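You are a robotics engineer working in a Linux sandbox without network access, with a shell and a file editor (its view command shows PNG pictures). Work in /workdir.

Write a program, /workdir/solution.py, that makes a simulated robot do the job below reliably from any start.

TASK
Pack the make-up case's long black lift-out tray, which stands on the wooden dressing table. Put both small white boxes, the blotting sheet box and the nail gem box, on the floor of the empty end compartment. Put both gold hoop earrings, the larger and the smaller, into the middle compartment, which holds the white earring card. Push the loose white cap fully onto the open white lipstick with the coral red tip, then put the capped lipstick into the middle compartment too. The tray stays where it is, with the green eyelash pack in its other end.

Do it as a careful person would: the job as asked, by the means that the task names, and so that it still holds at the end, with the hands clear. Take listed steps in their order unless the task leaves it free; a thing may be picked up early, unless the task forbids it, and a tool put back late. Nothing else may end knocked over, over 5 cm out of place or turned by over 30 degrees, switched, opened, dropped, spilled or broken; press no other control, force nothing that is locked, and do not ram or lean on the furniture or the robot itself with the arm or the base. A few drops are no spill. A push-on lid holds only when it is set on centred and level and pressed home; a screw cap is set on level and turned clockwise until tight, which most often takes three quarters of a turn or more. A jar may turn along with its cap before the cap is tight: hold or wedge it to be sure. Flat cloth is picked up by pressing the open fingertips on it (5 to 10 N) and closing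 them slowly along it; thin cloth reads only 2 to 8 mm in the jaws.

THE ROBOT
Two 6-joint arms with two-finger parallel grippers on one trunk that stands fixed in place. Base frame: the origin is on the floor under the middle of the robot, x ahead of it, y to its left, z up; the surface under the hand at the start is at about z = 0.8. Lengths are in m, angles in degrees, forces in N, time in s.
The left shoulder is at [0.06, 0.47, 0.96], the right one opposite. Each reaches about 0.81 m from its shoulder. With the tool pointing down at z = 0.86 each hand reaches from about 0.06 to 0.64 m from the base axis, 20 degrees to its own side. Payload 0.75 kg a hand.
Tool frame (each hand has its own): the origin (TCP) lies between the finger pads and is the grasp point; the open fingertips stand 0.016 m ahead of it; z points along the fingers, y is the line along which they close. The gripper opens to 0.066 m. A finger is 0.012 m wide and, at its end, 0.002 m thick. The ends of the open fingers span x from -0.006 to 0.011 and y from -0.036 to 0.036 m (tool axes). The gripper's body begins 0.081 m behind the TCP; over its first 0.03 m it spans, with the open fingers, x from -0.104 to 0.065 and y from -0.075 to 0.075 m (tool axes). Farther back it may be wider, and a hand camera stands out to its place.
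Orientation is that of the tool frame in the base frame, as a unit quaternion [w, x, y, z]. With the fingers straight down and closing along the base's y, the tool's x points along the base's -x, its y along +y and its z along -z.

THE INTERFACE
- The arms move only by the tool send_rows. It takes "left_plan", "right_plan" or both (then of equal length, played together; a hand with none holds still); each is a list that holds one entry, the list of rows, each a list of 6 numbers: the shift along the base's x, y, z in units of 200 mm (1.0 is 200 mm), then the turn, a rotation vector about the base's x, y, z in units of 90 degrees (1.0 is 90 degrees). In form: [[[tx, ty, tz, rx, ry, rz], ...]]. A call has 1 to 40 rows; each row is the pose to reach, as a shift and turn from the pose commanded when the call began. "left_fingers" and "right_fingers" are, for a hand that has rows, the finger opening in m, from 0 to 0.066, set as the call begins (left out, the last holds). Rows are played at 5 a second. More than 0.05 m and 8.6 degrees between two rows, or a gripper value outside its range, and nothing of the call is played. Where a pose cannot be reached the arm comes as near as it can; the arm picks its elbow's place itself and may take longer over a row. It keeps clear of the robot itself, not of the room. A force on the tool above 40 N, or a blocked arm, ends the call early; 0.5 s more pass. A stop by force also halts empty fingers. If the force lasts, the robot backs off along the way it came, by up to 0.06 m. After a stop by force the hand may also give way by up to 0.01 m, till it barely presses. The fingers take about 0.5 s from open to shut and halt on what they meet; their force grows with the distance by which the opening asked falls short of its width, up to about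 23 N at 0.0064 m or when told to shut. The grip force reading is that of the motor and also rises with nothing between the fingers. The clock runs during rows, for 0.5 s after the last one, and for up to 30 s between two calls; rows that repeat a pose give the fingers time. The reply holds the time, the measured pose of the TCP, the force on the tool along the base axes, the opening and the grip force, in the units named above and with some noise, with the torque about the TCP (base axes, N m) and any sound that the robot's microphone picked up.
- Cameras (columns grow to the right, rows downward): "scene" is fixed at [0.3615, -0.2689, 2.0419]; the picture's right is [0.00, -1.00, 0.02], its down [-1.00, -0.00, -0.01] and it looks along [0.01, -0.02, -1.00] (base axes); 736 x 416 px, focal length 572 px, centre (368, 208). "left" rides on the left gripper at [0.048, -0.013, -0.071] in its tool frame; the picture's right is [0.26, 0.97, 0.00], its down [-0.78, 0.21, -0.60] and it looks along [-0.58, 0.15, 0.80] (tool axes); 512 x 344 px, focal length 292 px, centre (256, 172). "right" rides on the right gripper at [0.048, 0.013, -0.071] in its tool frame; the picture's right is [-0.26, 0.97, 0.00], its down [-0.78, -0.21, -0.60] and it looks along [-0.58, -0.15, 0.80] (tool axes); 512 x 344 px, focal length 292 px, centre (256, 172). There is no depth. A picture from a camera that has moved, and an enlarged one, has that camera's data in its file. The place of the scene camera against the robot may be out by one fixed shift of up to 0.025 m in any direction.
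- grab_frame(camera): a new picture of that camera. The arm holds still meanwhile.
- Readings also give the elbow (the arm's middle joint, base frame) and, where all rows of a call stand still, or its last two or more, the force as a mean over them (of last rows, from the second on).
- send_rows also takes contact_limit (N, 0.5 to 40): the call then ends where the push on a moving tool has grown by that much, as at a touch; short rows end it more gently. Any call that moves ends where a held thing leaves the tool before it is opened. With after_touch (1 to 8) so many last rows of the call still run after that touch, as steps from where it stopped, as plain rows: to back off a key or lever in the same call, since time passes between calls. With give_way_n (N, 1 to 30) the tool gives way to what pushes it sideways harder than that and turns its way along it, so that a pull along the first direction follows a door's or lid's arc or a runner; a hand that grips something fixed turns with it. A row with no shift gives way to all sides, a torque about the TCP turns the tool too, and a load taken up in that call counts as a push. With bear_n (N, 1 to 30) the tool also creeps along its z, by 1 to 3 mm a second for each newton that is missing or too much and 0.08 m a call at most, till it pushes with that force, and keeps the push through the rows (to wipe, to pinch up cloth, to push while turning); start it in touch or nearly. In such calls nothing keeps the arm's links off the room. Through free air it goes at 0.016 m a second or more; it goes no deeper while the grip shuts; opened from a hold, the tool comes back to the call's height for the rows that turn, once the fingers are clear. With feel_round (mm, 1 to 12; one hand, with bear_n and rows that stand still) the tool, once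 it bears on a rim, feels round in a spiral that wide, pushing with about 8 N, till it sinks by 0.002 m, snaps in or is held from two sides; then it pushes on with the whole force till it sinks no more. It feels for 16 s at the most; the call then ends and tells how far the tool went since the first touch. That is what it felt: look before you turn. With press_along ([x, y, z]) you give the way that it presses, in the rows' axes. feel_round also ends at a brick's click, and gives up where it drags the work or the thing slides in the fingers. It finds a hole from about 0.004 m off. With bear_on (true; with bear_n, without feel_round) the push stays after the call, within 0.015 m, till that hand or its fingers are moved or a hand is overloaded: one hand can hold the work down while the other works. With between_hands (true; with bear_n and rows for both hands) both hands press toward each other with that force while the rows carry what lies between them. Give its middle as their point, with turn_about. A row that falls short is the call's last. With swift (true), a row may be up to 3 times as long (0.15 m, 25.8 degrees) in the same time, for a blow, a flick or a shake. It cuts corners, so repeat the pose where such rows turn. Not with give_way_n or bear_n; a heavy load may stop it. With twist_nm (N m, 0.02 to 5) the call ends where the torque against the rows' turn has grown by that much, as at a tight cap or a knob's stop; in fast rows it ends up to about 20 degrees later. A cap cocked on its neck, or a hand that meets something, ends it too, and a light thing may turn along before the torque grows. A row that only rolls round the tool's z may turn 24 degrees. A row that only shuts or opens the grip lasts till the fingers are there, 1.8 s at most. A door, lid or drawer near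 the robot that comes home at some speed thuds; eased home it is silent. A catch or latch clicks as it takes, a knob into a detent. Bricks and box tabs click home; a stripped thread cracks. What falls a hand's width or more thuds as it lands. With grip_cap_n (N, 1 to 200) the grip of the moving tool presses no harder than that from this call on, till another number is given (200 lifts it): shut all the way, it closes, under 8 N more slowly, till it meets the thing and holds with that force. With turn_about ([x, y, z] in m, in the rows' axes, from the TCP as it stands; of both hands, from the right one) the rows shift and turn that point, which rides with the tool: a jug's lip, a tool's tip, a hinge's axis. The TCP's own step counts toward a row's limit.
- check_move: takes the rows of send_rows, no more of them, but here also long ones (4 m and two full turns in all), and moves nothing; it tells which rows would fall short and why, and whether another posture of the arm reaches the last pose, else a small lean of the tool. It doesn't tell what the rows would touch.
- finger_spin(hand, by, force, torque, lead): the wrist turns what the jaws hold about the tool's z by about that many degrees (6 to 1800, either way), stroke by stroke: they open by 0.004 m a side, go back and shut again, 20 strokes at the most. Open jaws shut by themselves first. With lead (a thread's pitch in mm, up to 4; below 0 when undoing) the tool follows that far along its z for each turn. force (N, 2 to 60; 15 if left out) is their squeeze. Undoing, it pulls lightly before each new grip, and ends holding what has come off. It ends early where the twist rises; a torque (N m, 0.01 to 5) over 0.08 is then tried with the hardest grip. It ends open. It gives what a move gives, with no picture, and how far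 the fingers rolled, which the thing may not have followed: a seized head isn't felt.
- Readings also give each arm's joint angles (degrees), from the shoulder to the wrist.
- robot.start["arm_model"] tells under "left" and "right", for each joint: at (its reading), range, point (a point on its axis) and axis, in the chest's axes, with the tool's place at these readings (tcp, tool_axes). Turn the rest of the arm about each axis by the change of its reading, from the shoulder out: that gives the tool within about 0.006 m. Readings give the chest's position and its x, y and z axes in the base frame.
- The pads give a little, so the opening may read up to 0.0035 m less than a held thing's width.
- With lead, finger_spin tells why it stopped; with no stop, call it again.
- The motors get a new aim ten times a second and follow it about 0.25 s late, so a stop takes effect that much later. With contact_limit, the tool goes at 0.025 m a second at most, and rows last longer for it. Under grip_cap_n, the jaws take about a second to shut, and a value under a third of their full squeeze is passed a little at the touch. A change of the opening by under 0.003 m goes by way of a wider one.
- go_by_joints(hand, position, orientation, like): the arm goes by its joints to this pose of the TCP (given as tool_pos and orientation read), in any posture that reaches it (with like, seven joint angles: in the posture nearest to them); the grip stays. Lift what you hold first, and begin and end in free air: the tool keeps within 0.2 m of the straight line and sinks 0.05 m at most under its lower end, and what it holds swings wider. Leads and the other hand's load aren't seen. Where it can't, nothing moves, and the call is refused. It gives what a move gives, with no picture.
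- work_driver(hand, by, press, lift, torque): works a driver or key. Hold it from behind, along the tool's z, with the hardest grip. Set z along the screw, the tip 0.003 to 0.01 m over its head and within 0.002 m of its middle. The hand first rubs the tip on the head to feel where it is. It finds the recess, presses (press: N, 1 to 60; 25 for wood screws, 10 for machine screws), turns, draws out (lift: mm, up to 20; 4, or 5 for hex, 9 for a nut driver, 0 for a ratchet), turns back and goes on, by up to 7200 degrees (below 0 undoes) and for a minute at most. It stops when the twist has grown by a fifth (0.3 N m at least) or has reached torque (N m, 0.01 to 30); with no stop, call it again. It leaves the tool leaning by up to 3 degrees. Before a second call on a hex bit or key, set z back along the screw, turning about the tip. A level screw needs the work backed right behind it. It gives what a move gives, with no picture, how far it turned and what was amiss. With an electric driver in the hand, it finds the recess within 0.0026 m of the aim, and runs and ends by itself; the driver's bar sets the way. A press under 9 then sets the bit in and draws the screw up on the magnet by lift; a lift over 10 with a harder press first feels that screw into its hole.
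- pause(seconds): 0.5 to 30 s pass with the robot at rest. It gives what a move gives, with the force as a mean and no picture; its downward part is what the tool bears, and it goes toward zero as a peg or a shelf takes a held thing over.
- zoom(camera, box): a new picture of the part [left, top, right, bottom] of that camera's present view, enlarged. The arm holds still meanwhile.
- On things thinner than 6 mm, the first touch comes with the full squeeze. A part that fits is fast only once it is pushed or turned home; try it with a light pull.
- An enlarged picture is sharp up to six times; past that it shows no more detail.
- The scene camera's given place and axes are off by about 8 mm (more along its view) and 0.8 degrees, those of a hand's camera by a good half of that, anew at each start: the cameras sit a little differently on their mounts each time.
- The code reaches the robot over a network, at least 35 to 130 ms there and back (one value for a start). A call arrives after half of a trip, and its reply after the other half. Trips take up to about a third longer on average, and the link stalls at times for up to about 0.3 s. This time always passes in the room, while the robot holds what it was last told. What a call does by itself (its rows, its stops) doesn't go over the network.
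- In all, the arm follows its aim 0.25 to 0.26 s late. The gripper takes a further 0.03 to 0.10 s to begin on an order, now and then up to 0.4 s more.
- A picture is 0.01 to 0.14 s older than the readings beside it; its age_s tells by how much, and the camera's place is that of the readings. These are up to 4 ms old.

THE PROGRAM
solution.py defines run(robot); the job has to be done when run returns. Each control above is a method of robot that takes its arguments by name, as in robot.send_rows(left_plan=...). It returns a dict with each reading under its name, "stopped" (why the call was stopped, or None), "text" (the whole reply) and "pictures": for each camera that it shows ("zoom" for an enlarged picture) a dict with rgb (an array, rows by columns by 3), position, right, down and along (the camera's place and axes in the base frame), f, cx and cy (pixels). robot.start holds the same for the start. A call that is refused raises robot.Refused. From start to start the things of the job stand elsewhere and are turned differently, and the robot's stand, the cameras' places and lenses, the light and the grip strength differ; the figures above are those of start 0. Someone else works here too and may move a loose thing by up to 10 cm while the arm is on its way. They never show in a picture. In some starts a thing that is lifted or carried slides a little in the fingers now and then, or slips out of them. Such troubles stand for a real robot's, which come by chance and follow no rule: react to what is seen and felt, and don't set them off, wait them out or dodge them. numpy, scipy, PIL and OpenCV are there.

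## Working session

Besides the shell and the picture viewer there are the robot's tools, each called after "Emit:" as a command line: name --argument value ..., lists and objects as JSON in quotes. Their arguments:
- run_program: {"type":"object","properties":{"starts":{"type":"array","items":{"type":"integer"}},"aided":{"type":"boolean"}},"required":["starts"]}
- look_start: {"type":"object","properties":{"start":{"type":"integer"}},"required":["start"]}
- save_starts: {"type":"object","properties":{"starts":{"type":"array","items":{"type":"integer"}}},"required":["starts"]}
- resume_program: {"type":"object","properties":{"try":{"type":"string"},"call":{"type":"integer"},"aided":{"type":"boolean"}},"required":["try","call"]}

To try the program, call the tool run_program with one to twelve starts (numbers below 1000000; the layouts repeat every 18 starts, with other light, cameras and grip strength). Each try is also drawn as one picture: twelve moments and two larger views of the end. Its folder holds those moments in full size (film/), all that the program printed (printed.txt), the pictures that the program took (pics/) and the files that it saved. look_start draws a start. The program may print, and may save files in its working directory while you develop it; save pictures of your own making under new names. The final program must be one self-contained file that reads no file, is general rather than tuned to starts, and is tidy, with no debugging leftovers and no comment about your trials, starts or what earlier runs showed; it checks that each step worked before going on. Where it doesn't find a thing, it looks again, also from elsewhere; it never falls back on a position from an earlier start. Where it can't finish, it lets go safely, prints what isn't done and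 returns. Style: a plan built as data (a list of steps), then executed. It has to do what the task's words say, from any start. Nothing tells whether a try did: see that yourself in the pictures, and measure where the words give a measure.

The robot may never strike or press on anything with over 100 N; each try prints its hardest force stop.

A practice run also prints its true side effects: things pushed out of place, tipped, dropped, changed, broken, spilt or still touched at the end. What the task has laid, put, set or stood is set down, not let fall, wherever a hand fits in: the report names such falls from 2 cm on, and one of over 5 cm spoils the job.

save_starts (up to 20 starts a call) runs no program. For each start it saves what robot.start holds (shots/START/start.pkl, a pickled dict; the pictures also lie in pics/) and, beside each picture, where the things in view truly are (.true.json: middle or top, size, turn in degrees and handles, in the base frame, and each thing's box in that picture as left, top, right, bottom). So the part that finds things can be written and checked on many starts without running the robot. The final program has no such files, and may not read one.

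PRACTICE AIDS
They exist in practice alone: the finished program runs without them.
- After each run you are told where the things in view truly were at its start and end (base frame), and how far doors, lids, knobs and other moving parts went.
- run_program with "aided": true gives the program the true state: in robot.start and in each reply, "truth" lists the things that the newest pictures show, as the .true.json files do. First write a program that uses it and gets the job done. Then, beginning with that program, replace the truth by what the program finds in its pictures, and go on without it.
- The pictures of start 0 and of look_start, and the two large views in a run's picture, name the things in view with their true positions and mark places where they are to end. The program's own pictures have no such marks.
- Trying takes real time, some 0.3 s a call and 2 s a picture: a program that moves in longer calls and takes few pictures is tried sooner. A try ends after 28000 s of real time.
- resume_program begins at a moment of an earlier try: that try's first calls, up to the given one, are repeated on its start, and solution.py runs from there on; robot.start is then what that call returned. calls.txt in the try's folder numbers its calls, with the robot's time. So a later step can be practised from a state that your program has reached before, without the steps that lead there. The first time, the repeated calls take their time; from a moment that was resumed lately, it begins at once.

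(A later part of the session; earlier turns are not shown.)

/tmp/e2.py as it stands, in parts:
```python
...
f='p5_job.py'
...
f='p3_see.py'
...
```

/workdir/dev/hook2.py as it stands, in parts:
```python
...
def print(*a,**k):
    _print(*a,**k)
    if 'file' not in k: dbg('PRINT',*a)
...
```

Emit:
run_program --starts '[120,121,122,123,124,125,126,127,128,129]'

```text
start 120: the program ran to its end; ended at 555 s after 361 calls; force stops 0; side effects: none; picture: runs/038_start120/film.png
truly, at the start (base frame, m): blotting sheet box middle [0.372, 0.252, 0.811], turned -60.0 degrees; lift-out tray card compartment top [0.375, 0.031, 0.803], turned -94.0 degrees; nail gem box middle [0.479, 0.189, 0.811], turned 33.0 degrees; hoop earring middle [0.645, -0.345, 0.802], turned -28.0 degrees; lift-out tray jewellery compartment top [0.367, -0.088, 0.803], turned -94.0 degrees; hoop earring middle [0.527, 0.074, 0.802], turned -61.0 degrees; lipstick middle [0.315, -0.385, 0.833], turned -59.0 degrees; lift-out tray middle [0.367, -0.088, 0.826], turned -94.0 degrees; earring card middle [0.395, -0.09, 0.803], turned -80.0 degrees; lipstick cap middle [0.32, -0.3, 0.823], turned -90.0 degrees; make-up case left latch middle [0.582, -0.134, 1.267], turned to -0.0 degrees (shut 0.0, open 120.0); false eyelash pack middle [0.359, -0.207, 0.812], turned -92.0 degrees; bronzer compact lid middle [0.59, 0.2, 0.813], turned to -0.0 degrees (shut 0.0, open 120.0); make-up case plain lid middle [0.722, -0.229, 1.139], turned to -0.0 degrees (shut 0.0, open 92.0); bronzer compact middle [0.59, 0.2, 0.804], turned -90.0 degrees; make-up case upper handle-side tray middle [0.722, -0.068, 1.045], slid to 0.0 (shut 0.0, open 0.115)
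truly, at the end (base frame, m): blotting sheet box middle [0.353, 0.035, 0.814], turned -93.0 degrees; lift-out tray card compartment top [0.373, 0.031, 0.803], turned -93.0 degrees; nail gem box middle [0.416, 0.026, 0.814], turned -93.0 degrees; hoop earring middle [0.39, -0.076, 0.805], turned -56.0 degrees; lift-out tray jewellery compartment top [0.366, -0.087, 0.803], turned -93.0 degrees; hoop earring middle [0.387, -0.101, 0.808], turned 162.0 degrees; lipstick middle [0.325, -0.108, 0.836], turned -46.0 degrees; lipstick cap middle [0.325, -0.108, 0.853], turned -108.0 degrees; false eyelash pack middle [0.359, -0.206, 0.812], turned -92.0 degrees; lift-out tray middle [0.366, -0.087, 0.826], turned -93.0 degrees; earring card middle [0.394, -0.09, 0.803], turned -80.0 degrees
truly, parts that move: make-up case left latch turns from 0 (shut) to 120 (open) degrees: -0 at the start, -0 to -0 on the way, -0 at the end; bronzer compact lid turns from 0 (shut) to 120 (open) degrees: -0 at the start, -0 to -0 on the way, -0 at the end; make-up case plain lid turns from 0 (shut) to 92 (open) degrees: -0 at the start, -0 to -0 on the way, -0 at the end; make-up case upper handle-side tray slides from 0 (shut) to 115 (open) mm: 0 at the start, 0 to 0 on the way, 0 at the end; make-up case handle lid turns from 0 (shut) to 92 (open) degrees: -0 at the start, -0 to -0 on the way, -0 at the end; straightener arm turns from 0 (shut) to 7 (open) degrees: -0 at the start, -0 to -0 on the way, -0 at the end
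While trying to put the first hoop into the middle compartment: stopped in row 14 (right hand): the held thing left the tool; the commanded pose is now the measured one.
While trying to put the second hoop into the middle compartment: stopped in row 5 (left hand): the held thing left the tool; the commanded pose is now the measured one.
The tray is packed.

start 121: the program ran to its end; ended at 467 s after 292 calls; force stops 0; side effects: none; picture: runs/038_start121/film.png
truly, at the start (base frame, m): blotting sheet box middle [0.319, 0.188, 0.811], turned -11.0 degrees; lift-out tray card compartment top [0.35, 0.039, 0.803], turned -91.0 degrees; nail gem box middle [0.427, 0.18, 0.811], turned -178.0 degrees; hoop earring middle [0.614, -0.471, 0.802], turned -24.0 degrees; lift-out tray jewellery compartment top [0.347, -0.08, 0.803], turned -91.0 degrees; hoop earring middle [0.498, 0.017, 0.802], turned -12.0 degrees; lipstick middle [0.35, -0.501, 0.833], turned 129.0 degrees; lift-out tray middle [0.347, -0.08, 0.826], turned -91.0 degrees; earring card middle [0.375, -0.081, 0.803], turned -77.0 degrees; make-up case left latch middle [0.582, -0.184, 1.267], turned to -0.0 degrees (shut 0.0, open 120.0); false eyelash pack middle [0.344, -0.199, 0.812], turned -89.0 degrees; lipstick cap middle [0.32, -0.35, 0.823], turned -90.0 degrees; bronzer compact lid middle [0.59, 0.15, 0.813], turned to -0.0 degrees (shut 0.0, open 120.0); bronzer compact middle [0.59, 0.15, 0.804], turned -90.0 degrees; make-up case plain lid middle [0.722, -0.279, 1.139], turned to -0.0 degrees (shut 0.0, open 92.0)
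truly, at the end (base frame, m): blotting sheet box middle [0.33, 0.04, 0.814], turned -92.0 degrees; lift-out tray card compartment top [0.35, 0.039, 0.803], turned -91.0 degrees; nail gem box middle [0.393, 0.041, 0.814], turned 89.0 degrees; hoop earring middle [0.368, -0.094, 0.807], turned 104.0 degrees; lift-out tray jewellery compartment top [0.347, -0.08, 0.803], turned -91.0 degrees; hoop earring middle [0.361, -0.065, 0.805], turned -14.0 degrees; lipstick middle [0.307, -0.105, 0.836], turned -173.0 degrees; lipstick cap middle [0.307, -0.105, 0.853], turned -63.0 degrees; false eyelash pack middle [0.344, -0.199, 0.812], turned -89.0 degrees; lift-out tray middle [0.347, -0.08, 0.826], turned -91.0 degrees; earring card middle [0.376, -0.082, 0.803], turned -77.0 degrees
truly, parts that move: make-up case left latch turns from 0 (shut) to 120 (open) degrees: -0 at the start, -0 to -0 on the way, -0 at the end; bronzer compact lid turns from 0 (shut) to 120 (open) degrees: -0 at the start, -0 to -0 on the way, -0 at the end; make-up case plain lid turns from 0 (shut) to 92 (open) degrees: -0 at the start, -0 to -0 on the way, -0 at the end; make-up case upper handle-side tray slides from 0 (shut) to 115 (open) mm: 0 at the start, 0 to 0 on the way, 0 at the end; make-up case handle lid turns from 0 (shut) to 92 (open) degrees: -0 at the start, -0 to -0 on the way, -0 at the end
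The tray is packed.

start 122: the program ran to its end; ended at 463 s after 306 calls; force stops 0; side effects: none; picture: runs/038_start122/film.png
truly, at the start (base frame, m): blotting sheet box middle [0.343, 0.249, 0.811], turned 16.0 degrees; lift-out tray card compartment top [0.372, 0.075, 0.803], turned -90.0 degrees; nail gem box middle [0.478, 0.302, 0.811], turned -141.0 degrees; hoop earring middle [0.48, -0.321, 0.802], turned -104.0 degrees; lift-out tray jewellery compartment top [0.371, -0.044, 0.803], turned -90.0 degrees; hoop earring middle [0.527, 0.125, 0.802], turned 92.0 degrees; lipstick middle [0.473, -0.265, 0.833], turned -73.0 degrees; lipstick cap middle [0.32, -0.25, 0.823], turned -90.0 degrees; lift-out tray middle [0.371, -0.044, 0.826], turned -90.0 degrees; false eyelash pack middle [0.37, -0.163, 0.812], turned -88.0 degrees; earring card middle [0.399, -0.044, 0.803], turned -76.0 degrees; make-up case left latch middle [0.582, -0.084, 1.267], turned to -0.0 degrees (shut 0.0, open 120.0); bronzer compact lid middle [0.59, 0.25, 0.813], turned to -0.0 degrees (shut 0.0, open 120.0); bronzer compact middle [0.59, 0.25, 0.804], turned -90.0 degrees; make-up case upper handle-side tray middle [0.722, -0.018, 1.045], slid to 0.0 (shut 0.0, open 0.115); make-up case handle lid middle [0.722, 0.018, 1.14], turned to -0.0 degrees (shut 0.0, open 92.0)
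truly, at the end (base frame, m): blotting sheet box middle [0.415, 0.073, 0.814], turned -90.0 degrees; lift-out tray card compartment top [0.372, 0.075, 0.803], turned -90.0 degrees; nail gem box middle [0.353, 0.077, 0.814], turned 90.0 degrees; hoop earring middle [0.402, -0.034, 0.805], turned 165.0 degrees; lift-out tray jewellery compartment top [0.371, -0.044, 0.803], turned -90.0 degrees; hoop earring middle [0.396, -0.058, 0.808], turned 72.0 degrees; lipstick middle [0.335, -0.068, 0.836], turned -73.0 degrees; lipstick cap middle [0.335, -0.068, 0.853], turned -90.0 degrees; false eyelash pack middle [0.37, -0.163, 0.812], turned -88.0 degrees; lift-out tray middle [0.371, -0.044, 0.826], turned -90.0 degrees; earring card middle [0.399, -0.045, 0.803], turned -76.0 degrees
truly, parts that move: make-up case left latch turns from 0 (shut) to 120 (open) degrees: -0 at the start, -0 to -0 on the way, -0 at the end; bronzer compact lid turns from 0 (shut) to 120 (open) degrees: -0 at the start, -0 to -0 on the way, -0 at the end; make-up case upper handle-side tray slides from 0 (shut) to 115 (open) mm: 0 at the start, 0 to 0 on the way, 0 at the end; make-up case handle lid turns from 0 (shut) to 92 (open) degrees: -0 at the start, -0 to -0 on the way, -0 at the end; make-up case plain lid turns from 0 (shut) to 92 (open) degrees: -0 at the start, -0 to -0 on the way, -0 at the end; straightener arm turns from 0 (shut) to 7 (open) degrees: -0 at the start, -0 to -0 on the way, -0 at the end
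The tray is packed.

start 123: the program ran to its end; ended at 612 s after 397 calls; force stops 0; side effects: none; picture: runs/038_start123/film.png
truly, at the start (base frame, m): blotting sheet box middle [0.259, 0.327, 0.811], turned -45.0 degrees; lift-out tray card compartment top [0.346, 0.155, 0.803], turned -103.0 degrees; nail gem box middle [0.419, 0.297, 0.811], turned -25.0 degrees; hoop earring middle [0.548, -0.359, 0.802], turned 146.0 degrees; lift-out tray jewellery compartment top [0.319, 0.039, 0.803], turned -103.0 degrees; hoop earring middle [0.564, 0.066, 0.802], turned -104.0 degrees; lipstick middle [0.326, -0.383, 0.833], turned 0.0 degrees; lift-out tray middle [0.319, 0.039, 0.826], turned -103.0 degrees; earring card middle [0.346, 0.033, 0.803], turned -89.0 degrees; lipstick cap middle [0.27, -0.3, 0.823], turned -90.0 degrees; false eyelash pack middle [0.292, -0.077, 0.812], turned -101.0 degrees; bronzer compact lid middle [0.54, 0.2, 0.813], turned to -0.0 degrees (shut 0.0, open 120.0); bronzer compact middle [0.54, 0.2, 0.804], turned -90.0 degrees; make-up case plain lid middle [0.672, -0.229, 1.139], turned to -0.0 degrees (shut 0.0, open 92.0); rinsing bowl middle [0.54, 0.34, 0.828], turned -90.0 degrees; brow gel cap middle [0.63, 0.191, 0.808], turned 90.0 degrees
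truly, at the end (base frame, m): blotting sheet box middle [0.304, 0.162, 0.814], turned -103.0 degrees; lift-out tray card compartment top [0.347, 0.154, 0.803], turned -103.0 degrees; nail gem box middle [0.367, 0.15, 0.814], turned -104.0 degrees; hoop earring middle [0.331, 0.021, 0.805], turned -148.0 degrees; lift-out tray jewellery compartment top [0.32, 0.039, 0.803], turned -103.0 degrees; hoop earring middle [0.342, 0.043, 0.808], turned -132.0 degrees; lipstick middle [0.274, 0.024, 0.836], turned -12.0 degrees; lipstick cap middle [0.274, 0.024, 0.853], turned -128.0 degrees; false eyelash pack middle [0.293, -0.077, 0.812], turned -101.0 degrees; lift-out tray middle [0.32, 0.039, 0.826], turned -103.0 degrees; earring card middle [0.348, 0.032, 0.803], turned -90.0 degrees
truly, parts that move: bronzer compact lid turns from 0 (shut) to 120 (open) degrees: -0 at the start, -0 to -0 on the way, -0 at the end; make-up case plain lid turns from 0 (shut) to 92 (open) degrees: -0 at the start, -0 to -0 on the way, -0 at the end; make-up case handle lid turns from 0 (shut) to 92 (open) degrees: -0 at the start, -0 to -0 on the way, -0 at the end; straightener arm turns from 0 (shut) to 7 (open) degrees: -0 at the start, -0 to -0 on the way, -0 at the end
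While trying to push the first box aside: the first box isn't seen where it was.
While trying to put the first hoop into the middle compartment: stopped in row 5 (right hand): the held thing left the tool; the commanded pose is now the measured one.
While trying to put the first hoop into the middle compartment: stopped in row 1 (right hand): the held thing left the tool; the commanded pose is now the measured one.
While trying to put the second hoop into the middle compartment: stopped in row 8 (left hand): the held thing left the tool; the commanded pose is now the measured one.
The tray is packed.

start 124: the program ran to its end; ended at 626 s after 402 calls; force stops 0; side effects: none; picture: runs/038_start124/film.png
truly, at the start (base frame, m): blotting sheet box middle [0.347, 0.307, 0.811], turned -38.0 degrees; lift-out tray card compartment top [0.275, -0.186, 0.803], turned 91.0 degrees; nail gem box middle [0.36, 0.175, 0.811], turned -76.0 degrees; hoop earring middle [0.345, -0.318, 0.802], turned -78.0 degrees; lift-out tray jewellery compartment top [0.273, -0.067, 0.803], turned 91.0 degrees; hoop earring middle [0.452, 0.209, 0.802], turned 162.0 degrees; lipstick middle [0.401, -0.244, 0.833], turned 24.0 degrees; false eyelash pack middle [0.271, 0.052, 0.812], turned 93.0 degrees; lipstick cap middle [0.27, -0.3, 0.823], turned -90.0 degrees; lift-out tray middle [0.273, -0.067, 0.826], turned 91.0 degrees; earring card middle [0.245, -0.068, 0.803], turned 105.0 degrees; make-up case left latch middle [0.532, -0.134, 1.267], turned to -0.0 degrees (shut 0.0, open 120.0); bronzer compact lid middle [0.54, 0.2, 0.813], turned to -0.0 degrees (shut 0.0, open 120.0); bronzer compact middle [0.54, 0.2, 0.804], turned -90.0 degrees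; make-up case plain lid middle [0.672, -0.229, 1.139], turned to -0.0 degrees (shut 0.0, open 92.0); make-up case handle lid middle [0.672, -0.032, 1.14], turned to -0.0 degrees (shut 0.0, open 92.0)
truly, at the end (base frame, m): blotting sheet box middle [0.318, -0.185, 0.814], turned -89.0 degrees; lift-out tray card compartment top [0.274, -0.186, 0.803], turned 91.0 degrees; nail gem box middle [0.254, -0.184, 0.814], turned -89.0 degrees; hoop earring middle [0.248, -0.079, 0.805], turned 59.0 degrees; lift-out tray jewellery compartment top [0.272, -0.067, 0.803], turned 91.0 degrees; hoop earring middle [0.251, -0.056, 0.808], turned -32.0 degrees; lipstick middle [0.314, -0.045, 0.836], turned 10.0 degrees; earring card middle [0.244, -0.068, 0.803], turned 105.0 degrees; lift-out tray middle [0.272, -0.067, 0.826], turned 91.0 degrees; lipstick cap middle [0.314, -0.045, 0.853], turned 3.0 degrees; false eyelash pack middle [0.27, 0.052, 0.812], turned 93.0 degrees
truly, parts that move: make-up case left latch turns from 0 (shut) to 120 (open) degrees: -0 at the start, -0 to -0 on the way, -0 at the end; bronzer compact lid turns from 0 (shut) to 120 (open) degrees: -0 at the start, -0 to -0 on the way, -0 at the end; make-up case plain lid turns from 0 (shut) to 92 (open) degrees: -0 at the start, -0 to -0 on the way, -0 at the end; make-up case handle lid turns from 0 (shut) to 92 (open) degrees: -0 at the start, -0 to -0 on the way, -0 at the end; make-up case handle turns from 0 (shut) to 88 (open) degrees: 0 at the start, 0 to 0 on the way, 0 at the end; straightener arm turns from 0 (shut) to 7 (open) degrees: -0 at the start, -0 to -0 on the way, -0 at the end; straightener switch slides from 0 (shut) to 10 (open) mm: 0 at the start, 0 to 0 on the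 way, 0 at the end
The tray is packed.

start 125: the program ran to its end; ended at 454 s after 306 calls; force stops 0; side effects: none; picture: runs/038_start125/film.png
truly, at the start (base frame, m): blotting sheet box middle [0.258, 0.141, 0.811], turned -180.0 degrees; lift-out tray card compartment top [0.358, -0.024, 0.803], turned -91.0 degrees; nail gem box middle [0.384, 0.14, 0.811], turned -16.0 degrees; hoop earring middle [0.492, -0.526, 0.802], turned -76.0 degrees; lift-out tray jewellery compartment top [0.356, -0.143, 0.803], turned -91.0 degrees; hoop earring middle [0.513, 0.022, 0.802], turned -126.0 degrees; lipstick middle [0.309, -0.39, 0.833], turned -76.0 degrees; lipstick cap middle [0.27, -0.35, 0.823], turned -90.0 degrees; straightener arm middle [0.535, 0.544, 0.848], turned to -0.0 degrees (shut 0.0, open 7.0); eyeshadow palette lid middle [0.606, -0.242, 1.052], turned to -0.0 degrees (shut 0.0, open 120.0); make-up case left latch middle [0.532, -0.184, 1.267], turned to -0.0 degrees (shut 0.0, open 120.0); false eyelash pack middle [0.354, -0.262, 0.812], turned -89.0 degrees; hair straightener middle [0.529, 0.561, 0.822], turned -90.0 degrees; heat mat middle [0.535, 0.56, 0.802], turned -90.0 degrees; make-up case plain lid middle [0.672, -0.279, 1.139], turned to -0.0 degrees (shut 0.0, open 92.0); straightener switch middle [0.512, 0.645, 0.82], slid to 0.0 (shut 0.0, open 0.01)
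truly, at the end (base frame, m): blotting sheet box middle [0.336, -0.022, 0.814], turned 89.0 degrees; lift-out tray card compartment top [0.356, -0.023, 0.803], turned -90.0 degrees; nail gem box middle [0.4, -0.024, 0.814], turned -90.0 degrees; hoop earring middle [0.377, -0.131, 0.808], turned 57.0 degrees; lift-out tray jewellery compartment top [0.356, -0.142, 0.803], turned -90.0 degrees; hoop earring middle [0.375, -0.157, 0.805], turned -168.0 degrees; lipstick middle [0.311, -0.168, 0.836], turned -61.0 degrees; lipstick cap middle [0.311, -0.168, 0.853], turned -89.0 degrees; lift-out tray middle [0.356, -0.142, 0.826], turned -90.0 degrees; false eyelash pack middle [0.354, -0.261, 0.812], turned -88.0 degrees; earring card middle [0.384, -0.142, 0.803], turned -77.0 degrees
truly, parts that move: straightener arm turns from 0 (shut) to 7 (open) degrees: -0 at the start, -0 to -0 on the way, -0 at the end; eyeshadow palette lid turns from 0 (shut) to 120 (open) degrees: -0 at the start, -0 to -0 on the way, -0 at the end; make-up case left latch turns from 0 (shut) to 120 (open) degrees: -0 at the start, -0 to -0 on the way, -0 at the end; make-up case plain lid turns from 0 (shut) to 92 (open) degrees: -0 at the start, -0 to -0 on the way, -0 at the end; straightener switch slides from 0 (shut) to 10 (open) mm: 0 at the start, 0 to 0 on the way, 0 at the end; make-up case upper plain-side tray slides from 0 (shut) to 115 (open) mm: 0 at the start, 0 to 0 on the way, 0 at the end; make-up case handle lid turns from 0 (shut) to 92 (open) degrees: -0 at the start, -0 to -0 on the way, -0 at the end; bronzer compact lid turns from 0 (shut) to 120 (open) degrees: -0 at the start, -0 to -0 on the way, -0 at the end
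The tray is packed.

start 126: the program ran to its end; ended at 431 s after 275 calls; force stops 0; side effects: none; picture: runs/038_start126/film.png
truly, at the start (base frame, m): blotting sheet box middle [0.338, -0.121, 0.811], turned -26.0 degrees; lift-out tray card compartment top [0.346, -0.497, 0.803], turned 96.0 degrees; nail gem box middle [0.465, -0.012, 0.811], turned -116.0 degrees; hoop earring middle [0.447, -0.719, 0.802], turned 176.0 degrees; lift-out tray jewellery compartment top [0.334, -0.379, 0.803], turned 96.0 degrees; hoop earring middle [0.614, -0.264, 0.802], turned 33.0 degrees; lipstick middle [0.395, -0.719, 0.833], turned -56.0 degrees; make-up case left latch middle [0.582, -0.484, 1.267], turned to -0.0 degrees (shut 0.0, open 120.0); lift-out tray middle [0.334, -0.379, 0.826], turned 96.0 degrees; earring card middle [0.306, -0.382, 0.803], turned 110.0 degrees; false eyelash pack middle [0.322, -0.261, 0.812], turned 98.0 degrees; straightener switch middle [0.562, 0.345, 0.82], slid to 0.0 (shut 0.0, open 0.01); make-up case handle lid middle [0.722, -0.382, 1.14], turned to -0.0 degrees (shut 0.0, open 92.0); hair straightener plug middle [0.65, 0.688, 0.95], turned 0.0 degrees; lipstick cap middle [0.32, -0.65, 0.823], turned -90.0 degrees; hair straightener cord middle [0.63, 0.556, 0.809]
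truly, at the end (base frame, m): blotting sheet box middle [0.327, -0.498, 0.814], turned -84.0 degrees; lift-out tray card compartment top [0.346, -0.497, 0.803], turned 96.0 degrees; nail gem box middle [0.389, -0.491, 0.814], turned -84.0 degrees; hoop earring middle [0.31, -0.367, 0.808], turned -146.0 degrees; lift-out tray jewellery compartment top [0.334, -0.379, 0.803], turned 96.0 degrees; hoop earring middle [0.31, -0.391, 0.805], turned -71.0 degrees; lipstick middle [0.373, -0.397, 0.836], turned -4.0 degrees; false eyelash pack middle [0.322, -0.26, 0.812], turned 98.0 degrees; earring card middle [0.305, -0.383, 0.803], turned 111.0 degrees; lift-out tray middle [0.334, -0.379, 0.826], turned 96.0 degrees; lipstick cap middle [0.373, -0.397, 0.853], turned -38.0 degrees
truly, parts that move: make-up case left latch turns from 0 (shut) to 120 (open) degrees: -0 at the start, -0 to -0 on the way, -0 at the end; straightener switch slides from 0 (shut) to 10 (open) mm: 0 at the start, 0 to 0 on the way, 0 at the end; make-up case handle lid turns from 0 (shut) to 92 (open) degrees: -0 at the start, -0 to -0 on the way, -0 at the end; make-up case plain lid turns from 0 (shut) to 92 (open) degrees: -0 at the start, -0 to -0 on the way, -0 at the end; make-up case handle turns from 0 (shut) to 88 (open) degrees: 0 at the start, 0 to 0 on the way, 0 at the end; bronzer compact lid turns from 0 (shut) to 120 (open) degrees: -0 at the start, -0 to -0 on the way, -0 at the end; straightener arm turns from 0 (shut) to 7 (open) degrees: -0 at the start, -0 to -0 on the way, -0 at the end
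The tray is packed.

start 127: the program ran to its end; ended at 499 s after 309 calls; force stops 0; side effects: none; picture: runs/038_start127/film.png
truly, at the start (base frame, m): blotting sheet box middle [0.309, 0.293, 0.811], turned 160.0 degrees; lift-out tray card compartment top [0.354, 0.143, 0.803], turned -99.0 degrees; nail gem box middle [0.427, 0.452, 0.811], turned 64.0 degrees; hoop earring middle [0.499, -0.341, 0.802], turned -79.0 degrees; lift-out tray jewellery compartment top [0.335, 0.025, 0.803], turned -99.0 degrees; hoop earring middle [0.526, 0.204, 0.802], turned -97.0 degrees; lipstick middle [0.33, -0.276, 0.833], turned -17.0 degrees; false eyelash pack middle [0.316, -0.093, 0.812], turned -97.0 degrees; lipstick cap middle [0.27, -0.2, 0.823], turned -90.0 degrees; lift-out tray middle [0.335, 0.025, 0.826], turned -99.0 degrees; earring card middle [0.363, 0.021, 0.803], turned -85.0 degrees; make-up case left latch middle [0.532, -0.034, 1.267], turned to -0.0 degrees (shut 0.0, open 120.0); bronzer compact lid middle [0.54, 0.3, 0.813], turned to -0.0 degrees (shut 0.0, open 120.0); make-up case plain lid middle [0.672, -0.129, 1.139], turned to -0.0 degrees (shut 0.0, open 92.0); make-up case handle lid middle [0.672, 0.068, 1.14], turned to -0.0 degrees (shut 0.0, open 92.0); bronzer compact middle [0.54, 0.3, 0.804], turned -90.0 degrees
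truly, at the end (base frame, m): blotting sheet box middle [0.396, 0.137, 0.814], turned 81.0 degrees; lift-out tray card compartment top [0.353, 0.143, 0.803], turned -99.0 degrees; nail gem box middle [0.333, 0.145, 0.814], turned -99.0 degrees; hoop earring middle [0.359, 0.007, 0.805], turned -16.0 degrees; lift-out tray jewellery compartment top [0.334, 0.025, 0.803], turned -99.0 degrees; hoop earring middle [0.359, 0.035, 0.808], turned -6.0 degrees; lipstick middle [0.296, 0.008, 0.836], turned 36.0 degrees; lipstick cap middle [0.296, 0.008, 0.853], turned -52.0 degrees; false eyelash pack middle [0.316, -0.092, 0.812], turned -97.0 degrees; lift-out tray middle [0.334, 0.025, 0.826], turned -99.0 degrees; earring card middle [0.364, 0.021, 0.803], turned -85.0 degrees
truly, parts that move: make-up case left latch turns from 0 (shut) to 120 (open) degrees: -0 at the start, -0 to -0 on the way, -0 at the end; bronzer compact lid turns from 0 (shut) to 120 (open) degrees: -0 at the start, -0 to -0 on the way, -0 at the end; make-up case plain lid turns from 0 (shut) to 92 (open) degrees: -0 at the start, -0 to -0 on the way, -0 at the end; make-up case handle lid turns from 0 (shut) to 92 (open) degrees: -0 at the start, -0 to -0 on the way, -0 at the end; straightener arm turns from 0 (shut) to 7 (open) degrees: -0 at the start, -0 to -0 on the way, -0 at the end
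The tray is packed.

start 128: the program ran to its end; ended at 502 s after 337 calls; force stops 0; side effects: none; picture: runs/038_start128/film.png
truly, at the start (base frame, m): blotting sheet box middle [0.294, 0.343, 0.811], turned 87.0 degrees; lift-out tray card compartment top [0.34, 0.146, 0.803], turned -105.0 degrees; nail gem box middle [0.449, 0.287, 0.811], turned -118.0 degrees; hoop earring middle [0.536, -0.309, 0.802], turned 24.0 degrees; lift-out tray jewellery compartment top [0.31, 0.031, 0.803], turned -105.0 degrees; hoop earring middle [0.48, 0.169, 0.802], turned -111.0 degrees; lipstick middle [0.457, -0.236, 0.833], turned -107.0 degrees; lift-out tray middle [0.31, 0.031, 0.826], turned -105.0 degrees; earring card middle [0.337, 0.024, 0.803], turned -91.0 degrees; false eyelash pack middle [0.28, -0.084, 0.812], turned -103.0 degrees; make-up case upper plain-side tray middle [0.672, -0.093, 1.045], slid to 0.0 (shut 0.0, open 0.115); make-up case left latch middle [0.532, -0.034, 1.267], turned to -0.0 degrees (shut 0.0, open 120.0); make-up case plain lid middle [0.672, -0.129, 1.139], turned to -0.0 degrees (shut 0.0, open 92.0); bronzer compact lid middle [0.54, 0.3, 0.813], turned to -0.0 degrees (shut 0.0, open 120.0); bronzer compact middle [0.54, 0.3, 0.804], turned -90.0 degrees; make-up case handle lid middle [0.672, 0.068, 1.14], turned to -0.0 degrees (shut 0.0, open 92.0)
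truly, at the end (base frame, m): blotting sheet box middle [0.298, 0.153, 0.814], turned 75.0 degrees; lift-out tray card compartment top [0.341, 0.146, 0.803], turned -105.0 degrees; nail gem box middle [0.359, 0.14, 0.814], turned -105.0 degrees; hoop earring middle [0.333, 0.038, 0.805], turned 174.0 degrees; lift-out tray jewellery compartment top [0.311, 0.031, 0.803], turned -105.0 degrees; hoop earring middle [0.329, 0.015, 0.808], turned 0.0 degrees; lipstick middle [0.264, 0.016, 0.836], turned -32.0 degrees; lipstick cap middle [0.264, 0.016, 0.853], turned 179.0 degrees; false eyelash pack middle [0.28, -0.084, 0.812], turned -103.0 degrees; lift-out tray middle [0.311, 0.031, 0.826], turned -105.0 degrees; earring card middle [0.337, 0.024, 0.803], turned -91.0 degrees
truly, parts that move: make-up case upper plain-side tray slides from 0 (shut) to 115 (open) mm: 0 at the start, 0 to 0 on the way, 0 at the end; make-up case left latch turns from 0 (shut) to 120 (open) degrees: -0 at the start, -0 to -0 on the way, -0 at the end; make-up case plain lid turns from 0 (shut) to 92 (open) degrees: -0 at the start, -0 to -0 on the way, -0 at the end; bronzer compact lid turns from 0 (shut) to 120 (open) degrees: -0 at the start, -0 to -0 on the way, -0 at the end; make-up case handle lid turns from 0 (shut) to 92 (open) degrees: -0 at the start, -0 to -0 on the way, -0 at the end
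While trying to push the first box aside: the first box isn't seen where it was.
The tray is packed.

start 129: the program ran to its end; ended at 534 s after 362 calls; force stops 0; side effects: none; picture: runs/038_start129/film.png
truly, at the start (base frame, m): blotting sheet box middle [0.307, 0.357, 0.811], turned 18.0 degrees; lift-out tray card compartment top [0.331, -0.017, 0.803], turned 74.0 degrees; nail gem box middle [0.445, 0.397, 0.811], turned 150.0 degrees; hoop earring middle [0.633, -0.241, 0.802], turned 17.0 degrees; lift-out tray jewellery compartment top [0.363, 0.098, 0.803], turned 74.0 degrees; hoop earring middle [0.582, 0.266, 0.802], turned -95.0 degrees; lipstick middle [0.407, -0.278, 0.833], turned -69.0 degrees; lipstick cap middle [0.32, -0.15, 0.823], turned -90.0 degrees; lift-out tray middle [0.363, 0.098, 0.826], turned 74.0 degrees; earring card middle [0.336, 0.105, 0.803], turned 88.0 degrees; false eyelash pack middle [0.395, 0.213, 0.812], turned 76.0 degrees; make-up case left latch middle [0.582, 0.016, 1.267], turned to -0.0 degrees (shut 0.0, open 120.0); make-up case upper plain-side tray middle [0.722, -0.043, 1.045], slid to 0.0 (shut 0.0, open 0.115); make-up case plain lid middle [0.722, -0.079, 1.139], turned to -0.0 degrees (shut 0.0, open 92.0); make-up case handle lid middle [0.722, 0.118, 1.14], turned to -0.0 degrees (shut 0.0, open 92.0); bronzer compact lid middle [0.59, 0.35, 0.813], turned to -0.0 degrees (shut 0.0, open 120.0)
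truly, at the end (base frame, m): blotting sheet box middle [0.372, -0.027, 0.814], turned -106.0 degrees; lift-out tray card compartment top [0.33, -0.016, 0.803], turned 74.0 degrees; nail gem box middle [0.311, -0.009, 0.814], turned 74.0 degrees; hoop earring middle [0.344, 0.119, 0.808], turned -150.0 degrees; lift-out tray jewellery compartment top [0.362, 0.098, 0.803], turned 74.0 degrees; hoop earring middle [0.339, 0.094, 0.805], turned -120.0 degrees; lipstick middle [0.394, 0.064, 0.836], turned -69.0 degrees; earring card middle [0.335, 0.106, 0.803], turned 88.0 degrees; lift-out tray middle [0.362, 0.098, 0.826], turned 74.0 degrees; lipstick cap middle [0.394, 0.064, 0.853], turned -104.0 degrees; false eyelash pack middle [0.394, 0.213, 0.812], turned 76.0 degrees
truly, parts that move: make-up case left latch turns from 0 (shut) to 120 (open) degrees: -0 at the start, -0 to -0 on the way, -0 at the end; make-up case upper plain-side tray slides from 0 (shut) to 115 (open) mm: 0 at the start, 0 to 0 on the way, 0 at the end; make-up case plain lid turns from 0 (shut) to 92 (open) degrees: -0 at the start, -0 to -0 on the way, -0 at the end; make-up case handle lid turns from 0 (shut) to 92 (open) degrees: -0 at the start, -0 to -0 on the way, -0 at the end; bronzer compact lid turns from 0 (shut) to 120 (open) degrees: -0 at the start, -0 to -0 on the way, -0 at the end
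While trying to put the capped lipstick into the middle compartment: the hand can't bring the lipstick to its place.
The tray is packed.
```

```bash
cd /workdir/runs; ls 038_start128; cat > /workdir/dev/t_end.py <<'E'
import numpy as np,sys
# start: tray x,y,yaw | box x,y,z,yaw (2) | hoop x,y,z (2) | lipstick x,y,z | cap x,y,z
def check(s,tray,boxes,hoops,lip,cap):
    a=np.radians(tray[2]); R=np.array([[np.cos(a),np.sin(a)],[-np.sin(a),np.cos(a)]]); f=lambda p:R@(np.array(p[:2])-tray[:2])*1e3
    m=[]
    for b in boxes:
        d=np.radians(b[3]-tray[2]); h=np.array([37*abs(np.cos(d))+25*abs(np.sin(d)),37*abs(np.sin(d))+25*abs(np.cos(d))])
        m.append(('box',(np.array([56,67])-abs(f(b)-[-119,0])-h).min().round(),b[2]))
    for h in hoops: m.append(('hoop',(np.array([56,67])-abs(f(h))-30).min().round(),h[2]))
    m.append(('lip',(np.array([56,67])-abs(f(lip))-11).min().round(),lip[2])); m.append(('cap',round(np.hypot(cap[0]-lip[0],cap[1]-lip[1])*1e3),round((cap[2]-lip[2])*1e3)))
    print(s,' '.join('%s %g %g |'%x for x in m))
D={120:((.366,-.087,-93),[(.353,.035,.814,-93),(.416,.026,.814,-93)],[(.39,-.076,.805),(.387,-.101,.808)],(.325,-.108,.836),(.325,-.108,.853)),
121:((.347,-.08,-91),[(.33,.04,.814,-92),(.393,.041,.814,89)],[(.368,-.094,.807),(.361,-.065,.805)],(.307,-.105,.836),(.307,-.105,.853)),
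122:((.371,-.044,-90),[(.415,.073,.814,-90),(.353,.077,.814,90)],[(.402,-.034,.805),(.396,-.058,.808)],(.335,-.068,.836),(.335,-.068,.853)),
123:((.32,.039,-103),[(.304,.162,.814,-103),(.367,.15,.814,-104)],[(.331,.021,.805),(.342,.043,.808)],(.274,.024,.836),(.274,.024,.853)),
124:((.272,-.067,91),[(.318,-.185,.814,-89),(.254,-.184,.814,-89)],[(.248,-.079,.805),(.251,-.056,.808)],(.314,-.045,.836),(.314,-.045,.853)),
125:((.356,-.142,-90),[(.336,-.022,.814,89),(.4,-.024,.814,-90)],[(.377,-.131,.808),(.375,-.157,.805)],(.311,-.168,.836),(.311,-.168,.853)),
126:((.334,-.379,96),[(.327,-.498,.814,-84),(.389,-.491,.814,-84)],[(.31,-.367,.808),(.31,-.391,.805)],(.373,-.397,.836),(.373,-.397,.853)),
127:((.334,.025,-99),[(.396,.137,.814,81),(.333,.145,.814,-99)],[(.359,.007,.805),(.359,.035,.808)],(.296,.008,.836),(.296,.008,.853)),
128:((.311,.031,-105),[(.298,.153,.814,75),(.359,.14,.814,-105)],[(.333,.038,.805),(.329,.015,.808)],(.264,.016,.836),(.264,.016,.853)),
129:((.362,.098,74),[(.372,-.027,.814,-106),(.311,-.009,.814,74)],[(.344,.119,.808),(.339,.094,.805)],(.394,.064,.836),(.394,.064,.853))}
if __name__=='__main__':
    for s,d in D.items(): check(s,np.array(d[0]),*d[1:])
E
python /workdir/dev/t_end.py; grep -n "zoom\|grab" 038_start128/calls.txt | sed -n '34,52p' | tr '\n' ';'; ls 038_start128/pics/*.png | sed -n '40,62p' | xargs -n1 basename | tr '\n' ' '
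```

```text
calls.txt
film
film.png
pics
printed.txt
solution.py
120 box 17 0.814 | box -2 0.814 | hoop 14 0.805 | hoop 13 0.808 | lip 16 0.836 | cap 0 17 |
121 box 18 0.814 | box -2 0.814 | hoop 12 0.807 | hoop 11 0.805 | lip 16 0.836 | cap 0 17 |
122 box -2 0.814 | box 17 0.814 | hoop 6 0.805 | hoop 12 0.808 | lip 20 0.836 | cap 0 17 |
123 box -1 0.814 | box 18 0.814 | hoop 11 0.805 | hoop 16 0.808 | lip 15 0.836 | cap 0 17 |
124 box -2 0.814 | box 17 0.814 | hoop 13 0.805 | hoop 15 0.808 | lip 14 0.836 | cap 0 17 |
125 box 18 0.814 | box -2 0.814 | hoop 15 0.808 | hoop 11 0.805 | lip 11 0.836 | cap 0 17 |
126 box 18 0.814 | box -1 0.814 | hoop 12 0.808 | hoop 12 0.805 | lip 19 0.836 | cap 0 17 |
127 box -2 0.814 | box 18 0.814 | hoop 9 0.805 | hoop 12 0.808 | lip 21 0.836 | cap 0 17 |
128 box -2 0.814 | box 18 0.814 | hoop 14 0.805 | hoop 15 0.808 | lip 14 0.836 | cap 0 17 |
129 box -2 0.814 | box 17 0.814 | hoop 11 0.808 | hoop 16 0.805 | lip 16 0.836 | cap 0 17 |
74:74 132.2 s grab_frame;76:76 135.4 s grab_frame;79:79 141.6 s grab_frame;81:81 144.8 s grab_frame;84:84 152.7 s grab_frame;87:87 158.5 s grab_frame;90:90 161.2 s grab_frame;109:109 185.9 s grab_frame;111:111 187.8 s grab_frame;113:113 190.1 s grab_frame;117:117 194.6 s grab_frame;121:121 198.8 s grab_frame;124:124 204.6 s grab_frame;127:127 210.4 s grab_frame;129:129 212.9 s grab_frame;133:133 218.5 s grab_frame;144:144 233.3 s grab_frame;146:146 236.2 s grab_frame;148:148 240.5 s grab_frame;099_left.png 103_right.png 106_left.png 110_left.png 131_left.png 133_left.png 136_left.png 140_left.png 144_left.png 148_right.png 151_left.png 154_left.png 158_left.png 170_left.png 172_left.png 175_left.png 178_left.png 200_left.png 203_right.png 205_right.png 209_right.png 228_right.png 230_right.png 
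```

```bash
cd /workdir/runs/038_start128/pics; python -c "
import cv2,glob,numpy as np
f=['131_left.png','133_left.png','136_left.png','140_left.png','144_left.png','158_left.png']
im=[cv2.resize(cv2.imread(x),(448,301)) for x in f]
for i,x in zip(im,f): cv2.putText(i,x,(4,14),0,.5,(0,255,255),1)
cv2.imwrite('/tmp/v.png',np.vstack([np.hstack(im[:3]),np.hstack(im[3:])]))"
```

```text
(no output)
```

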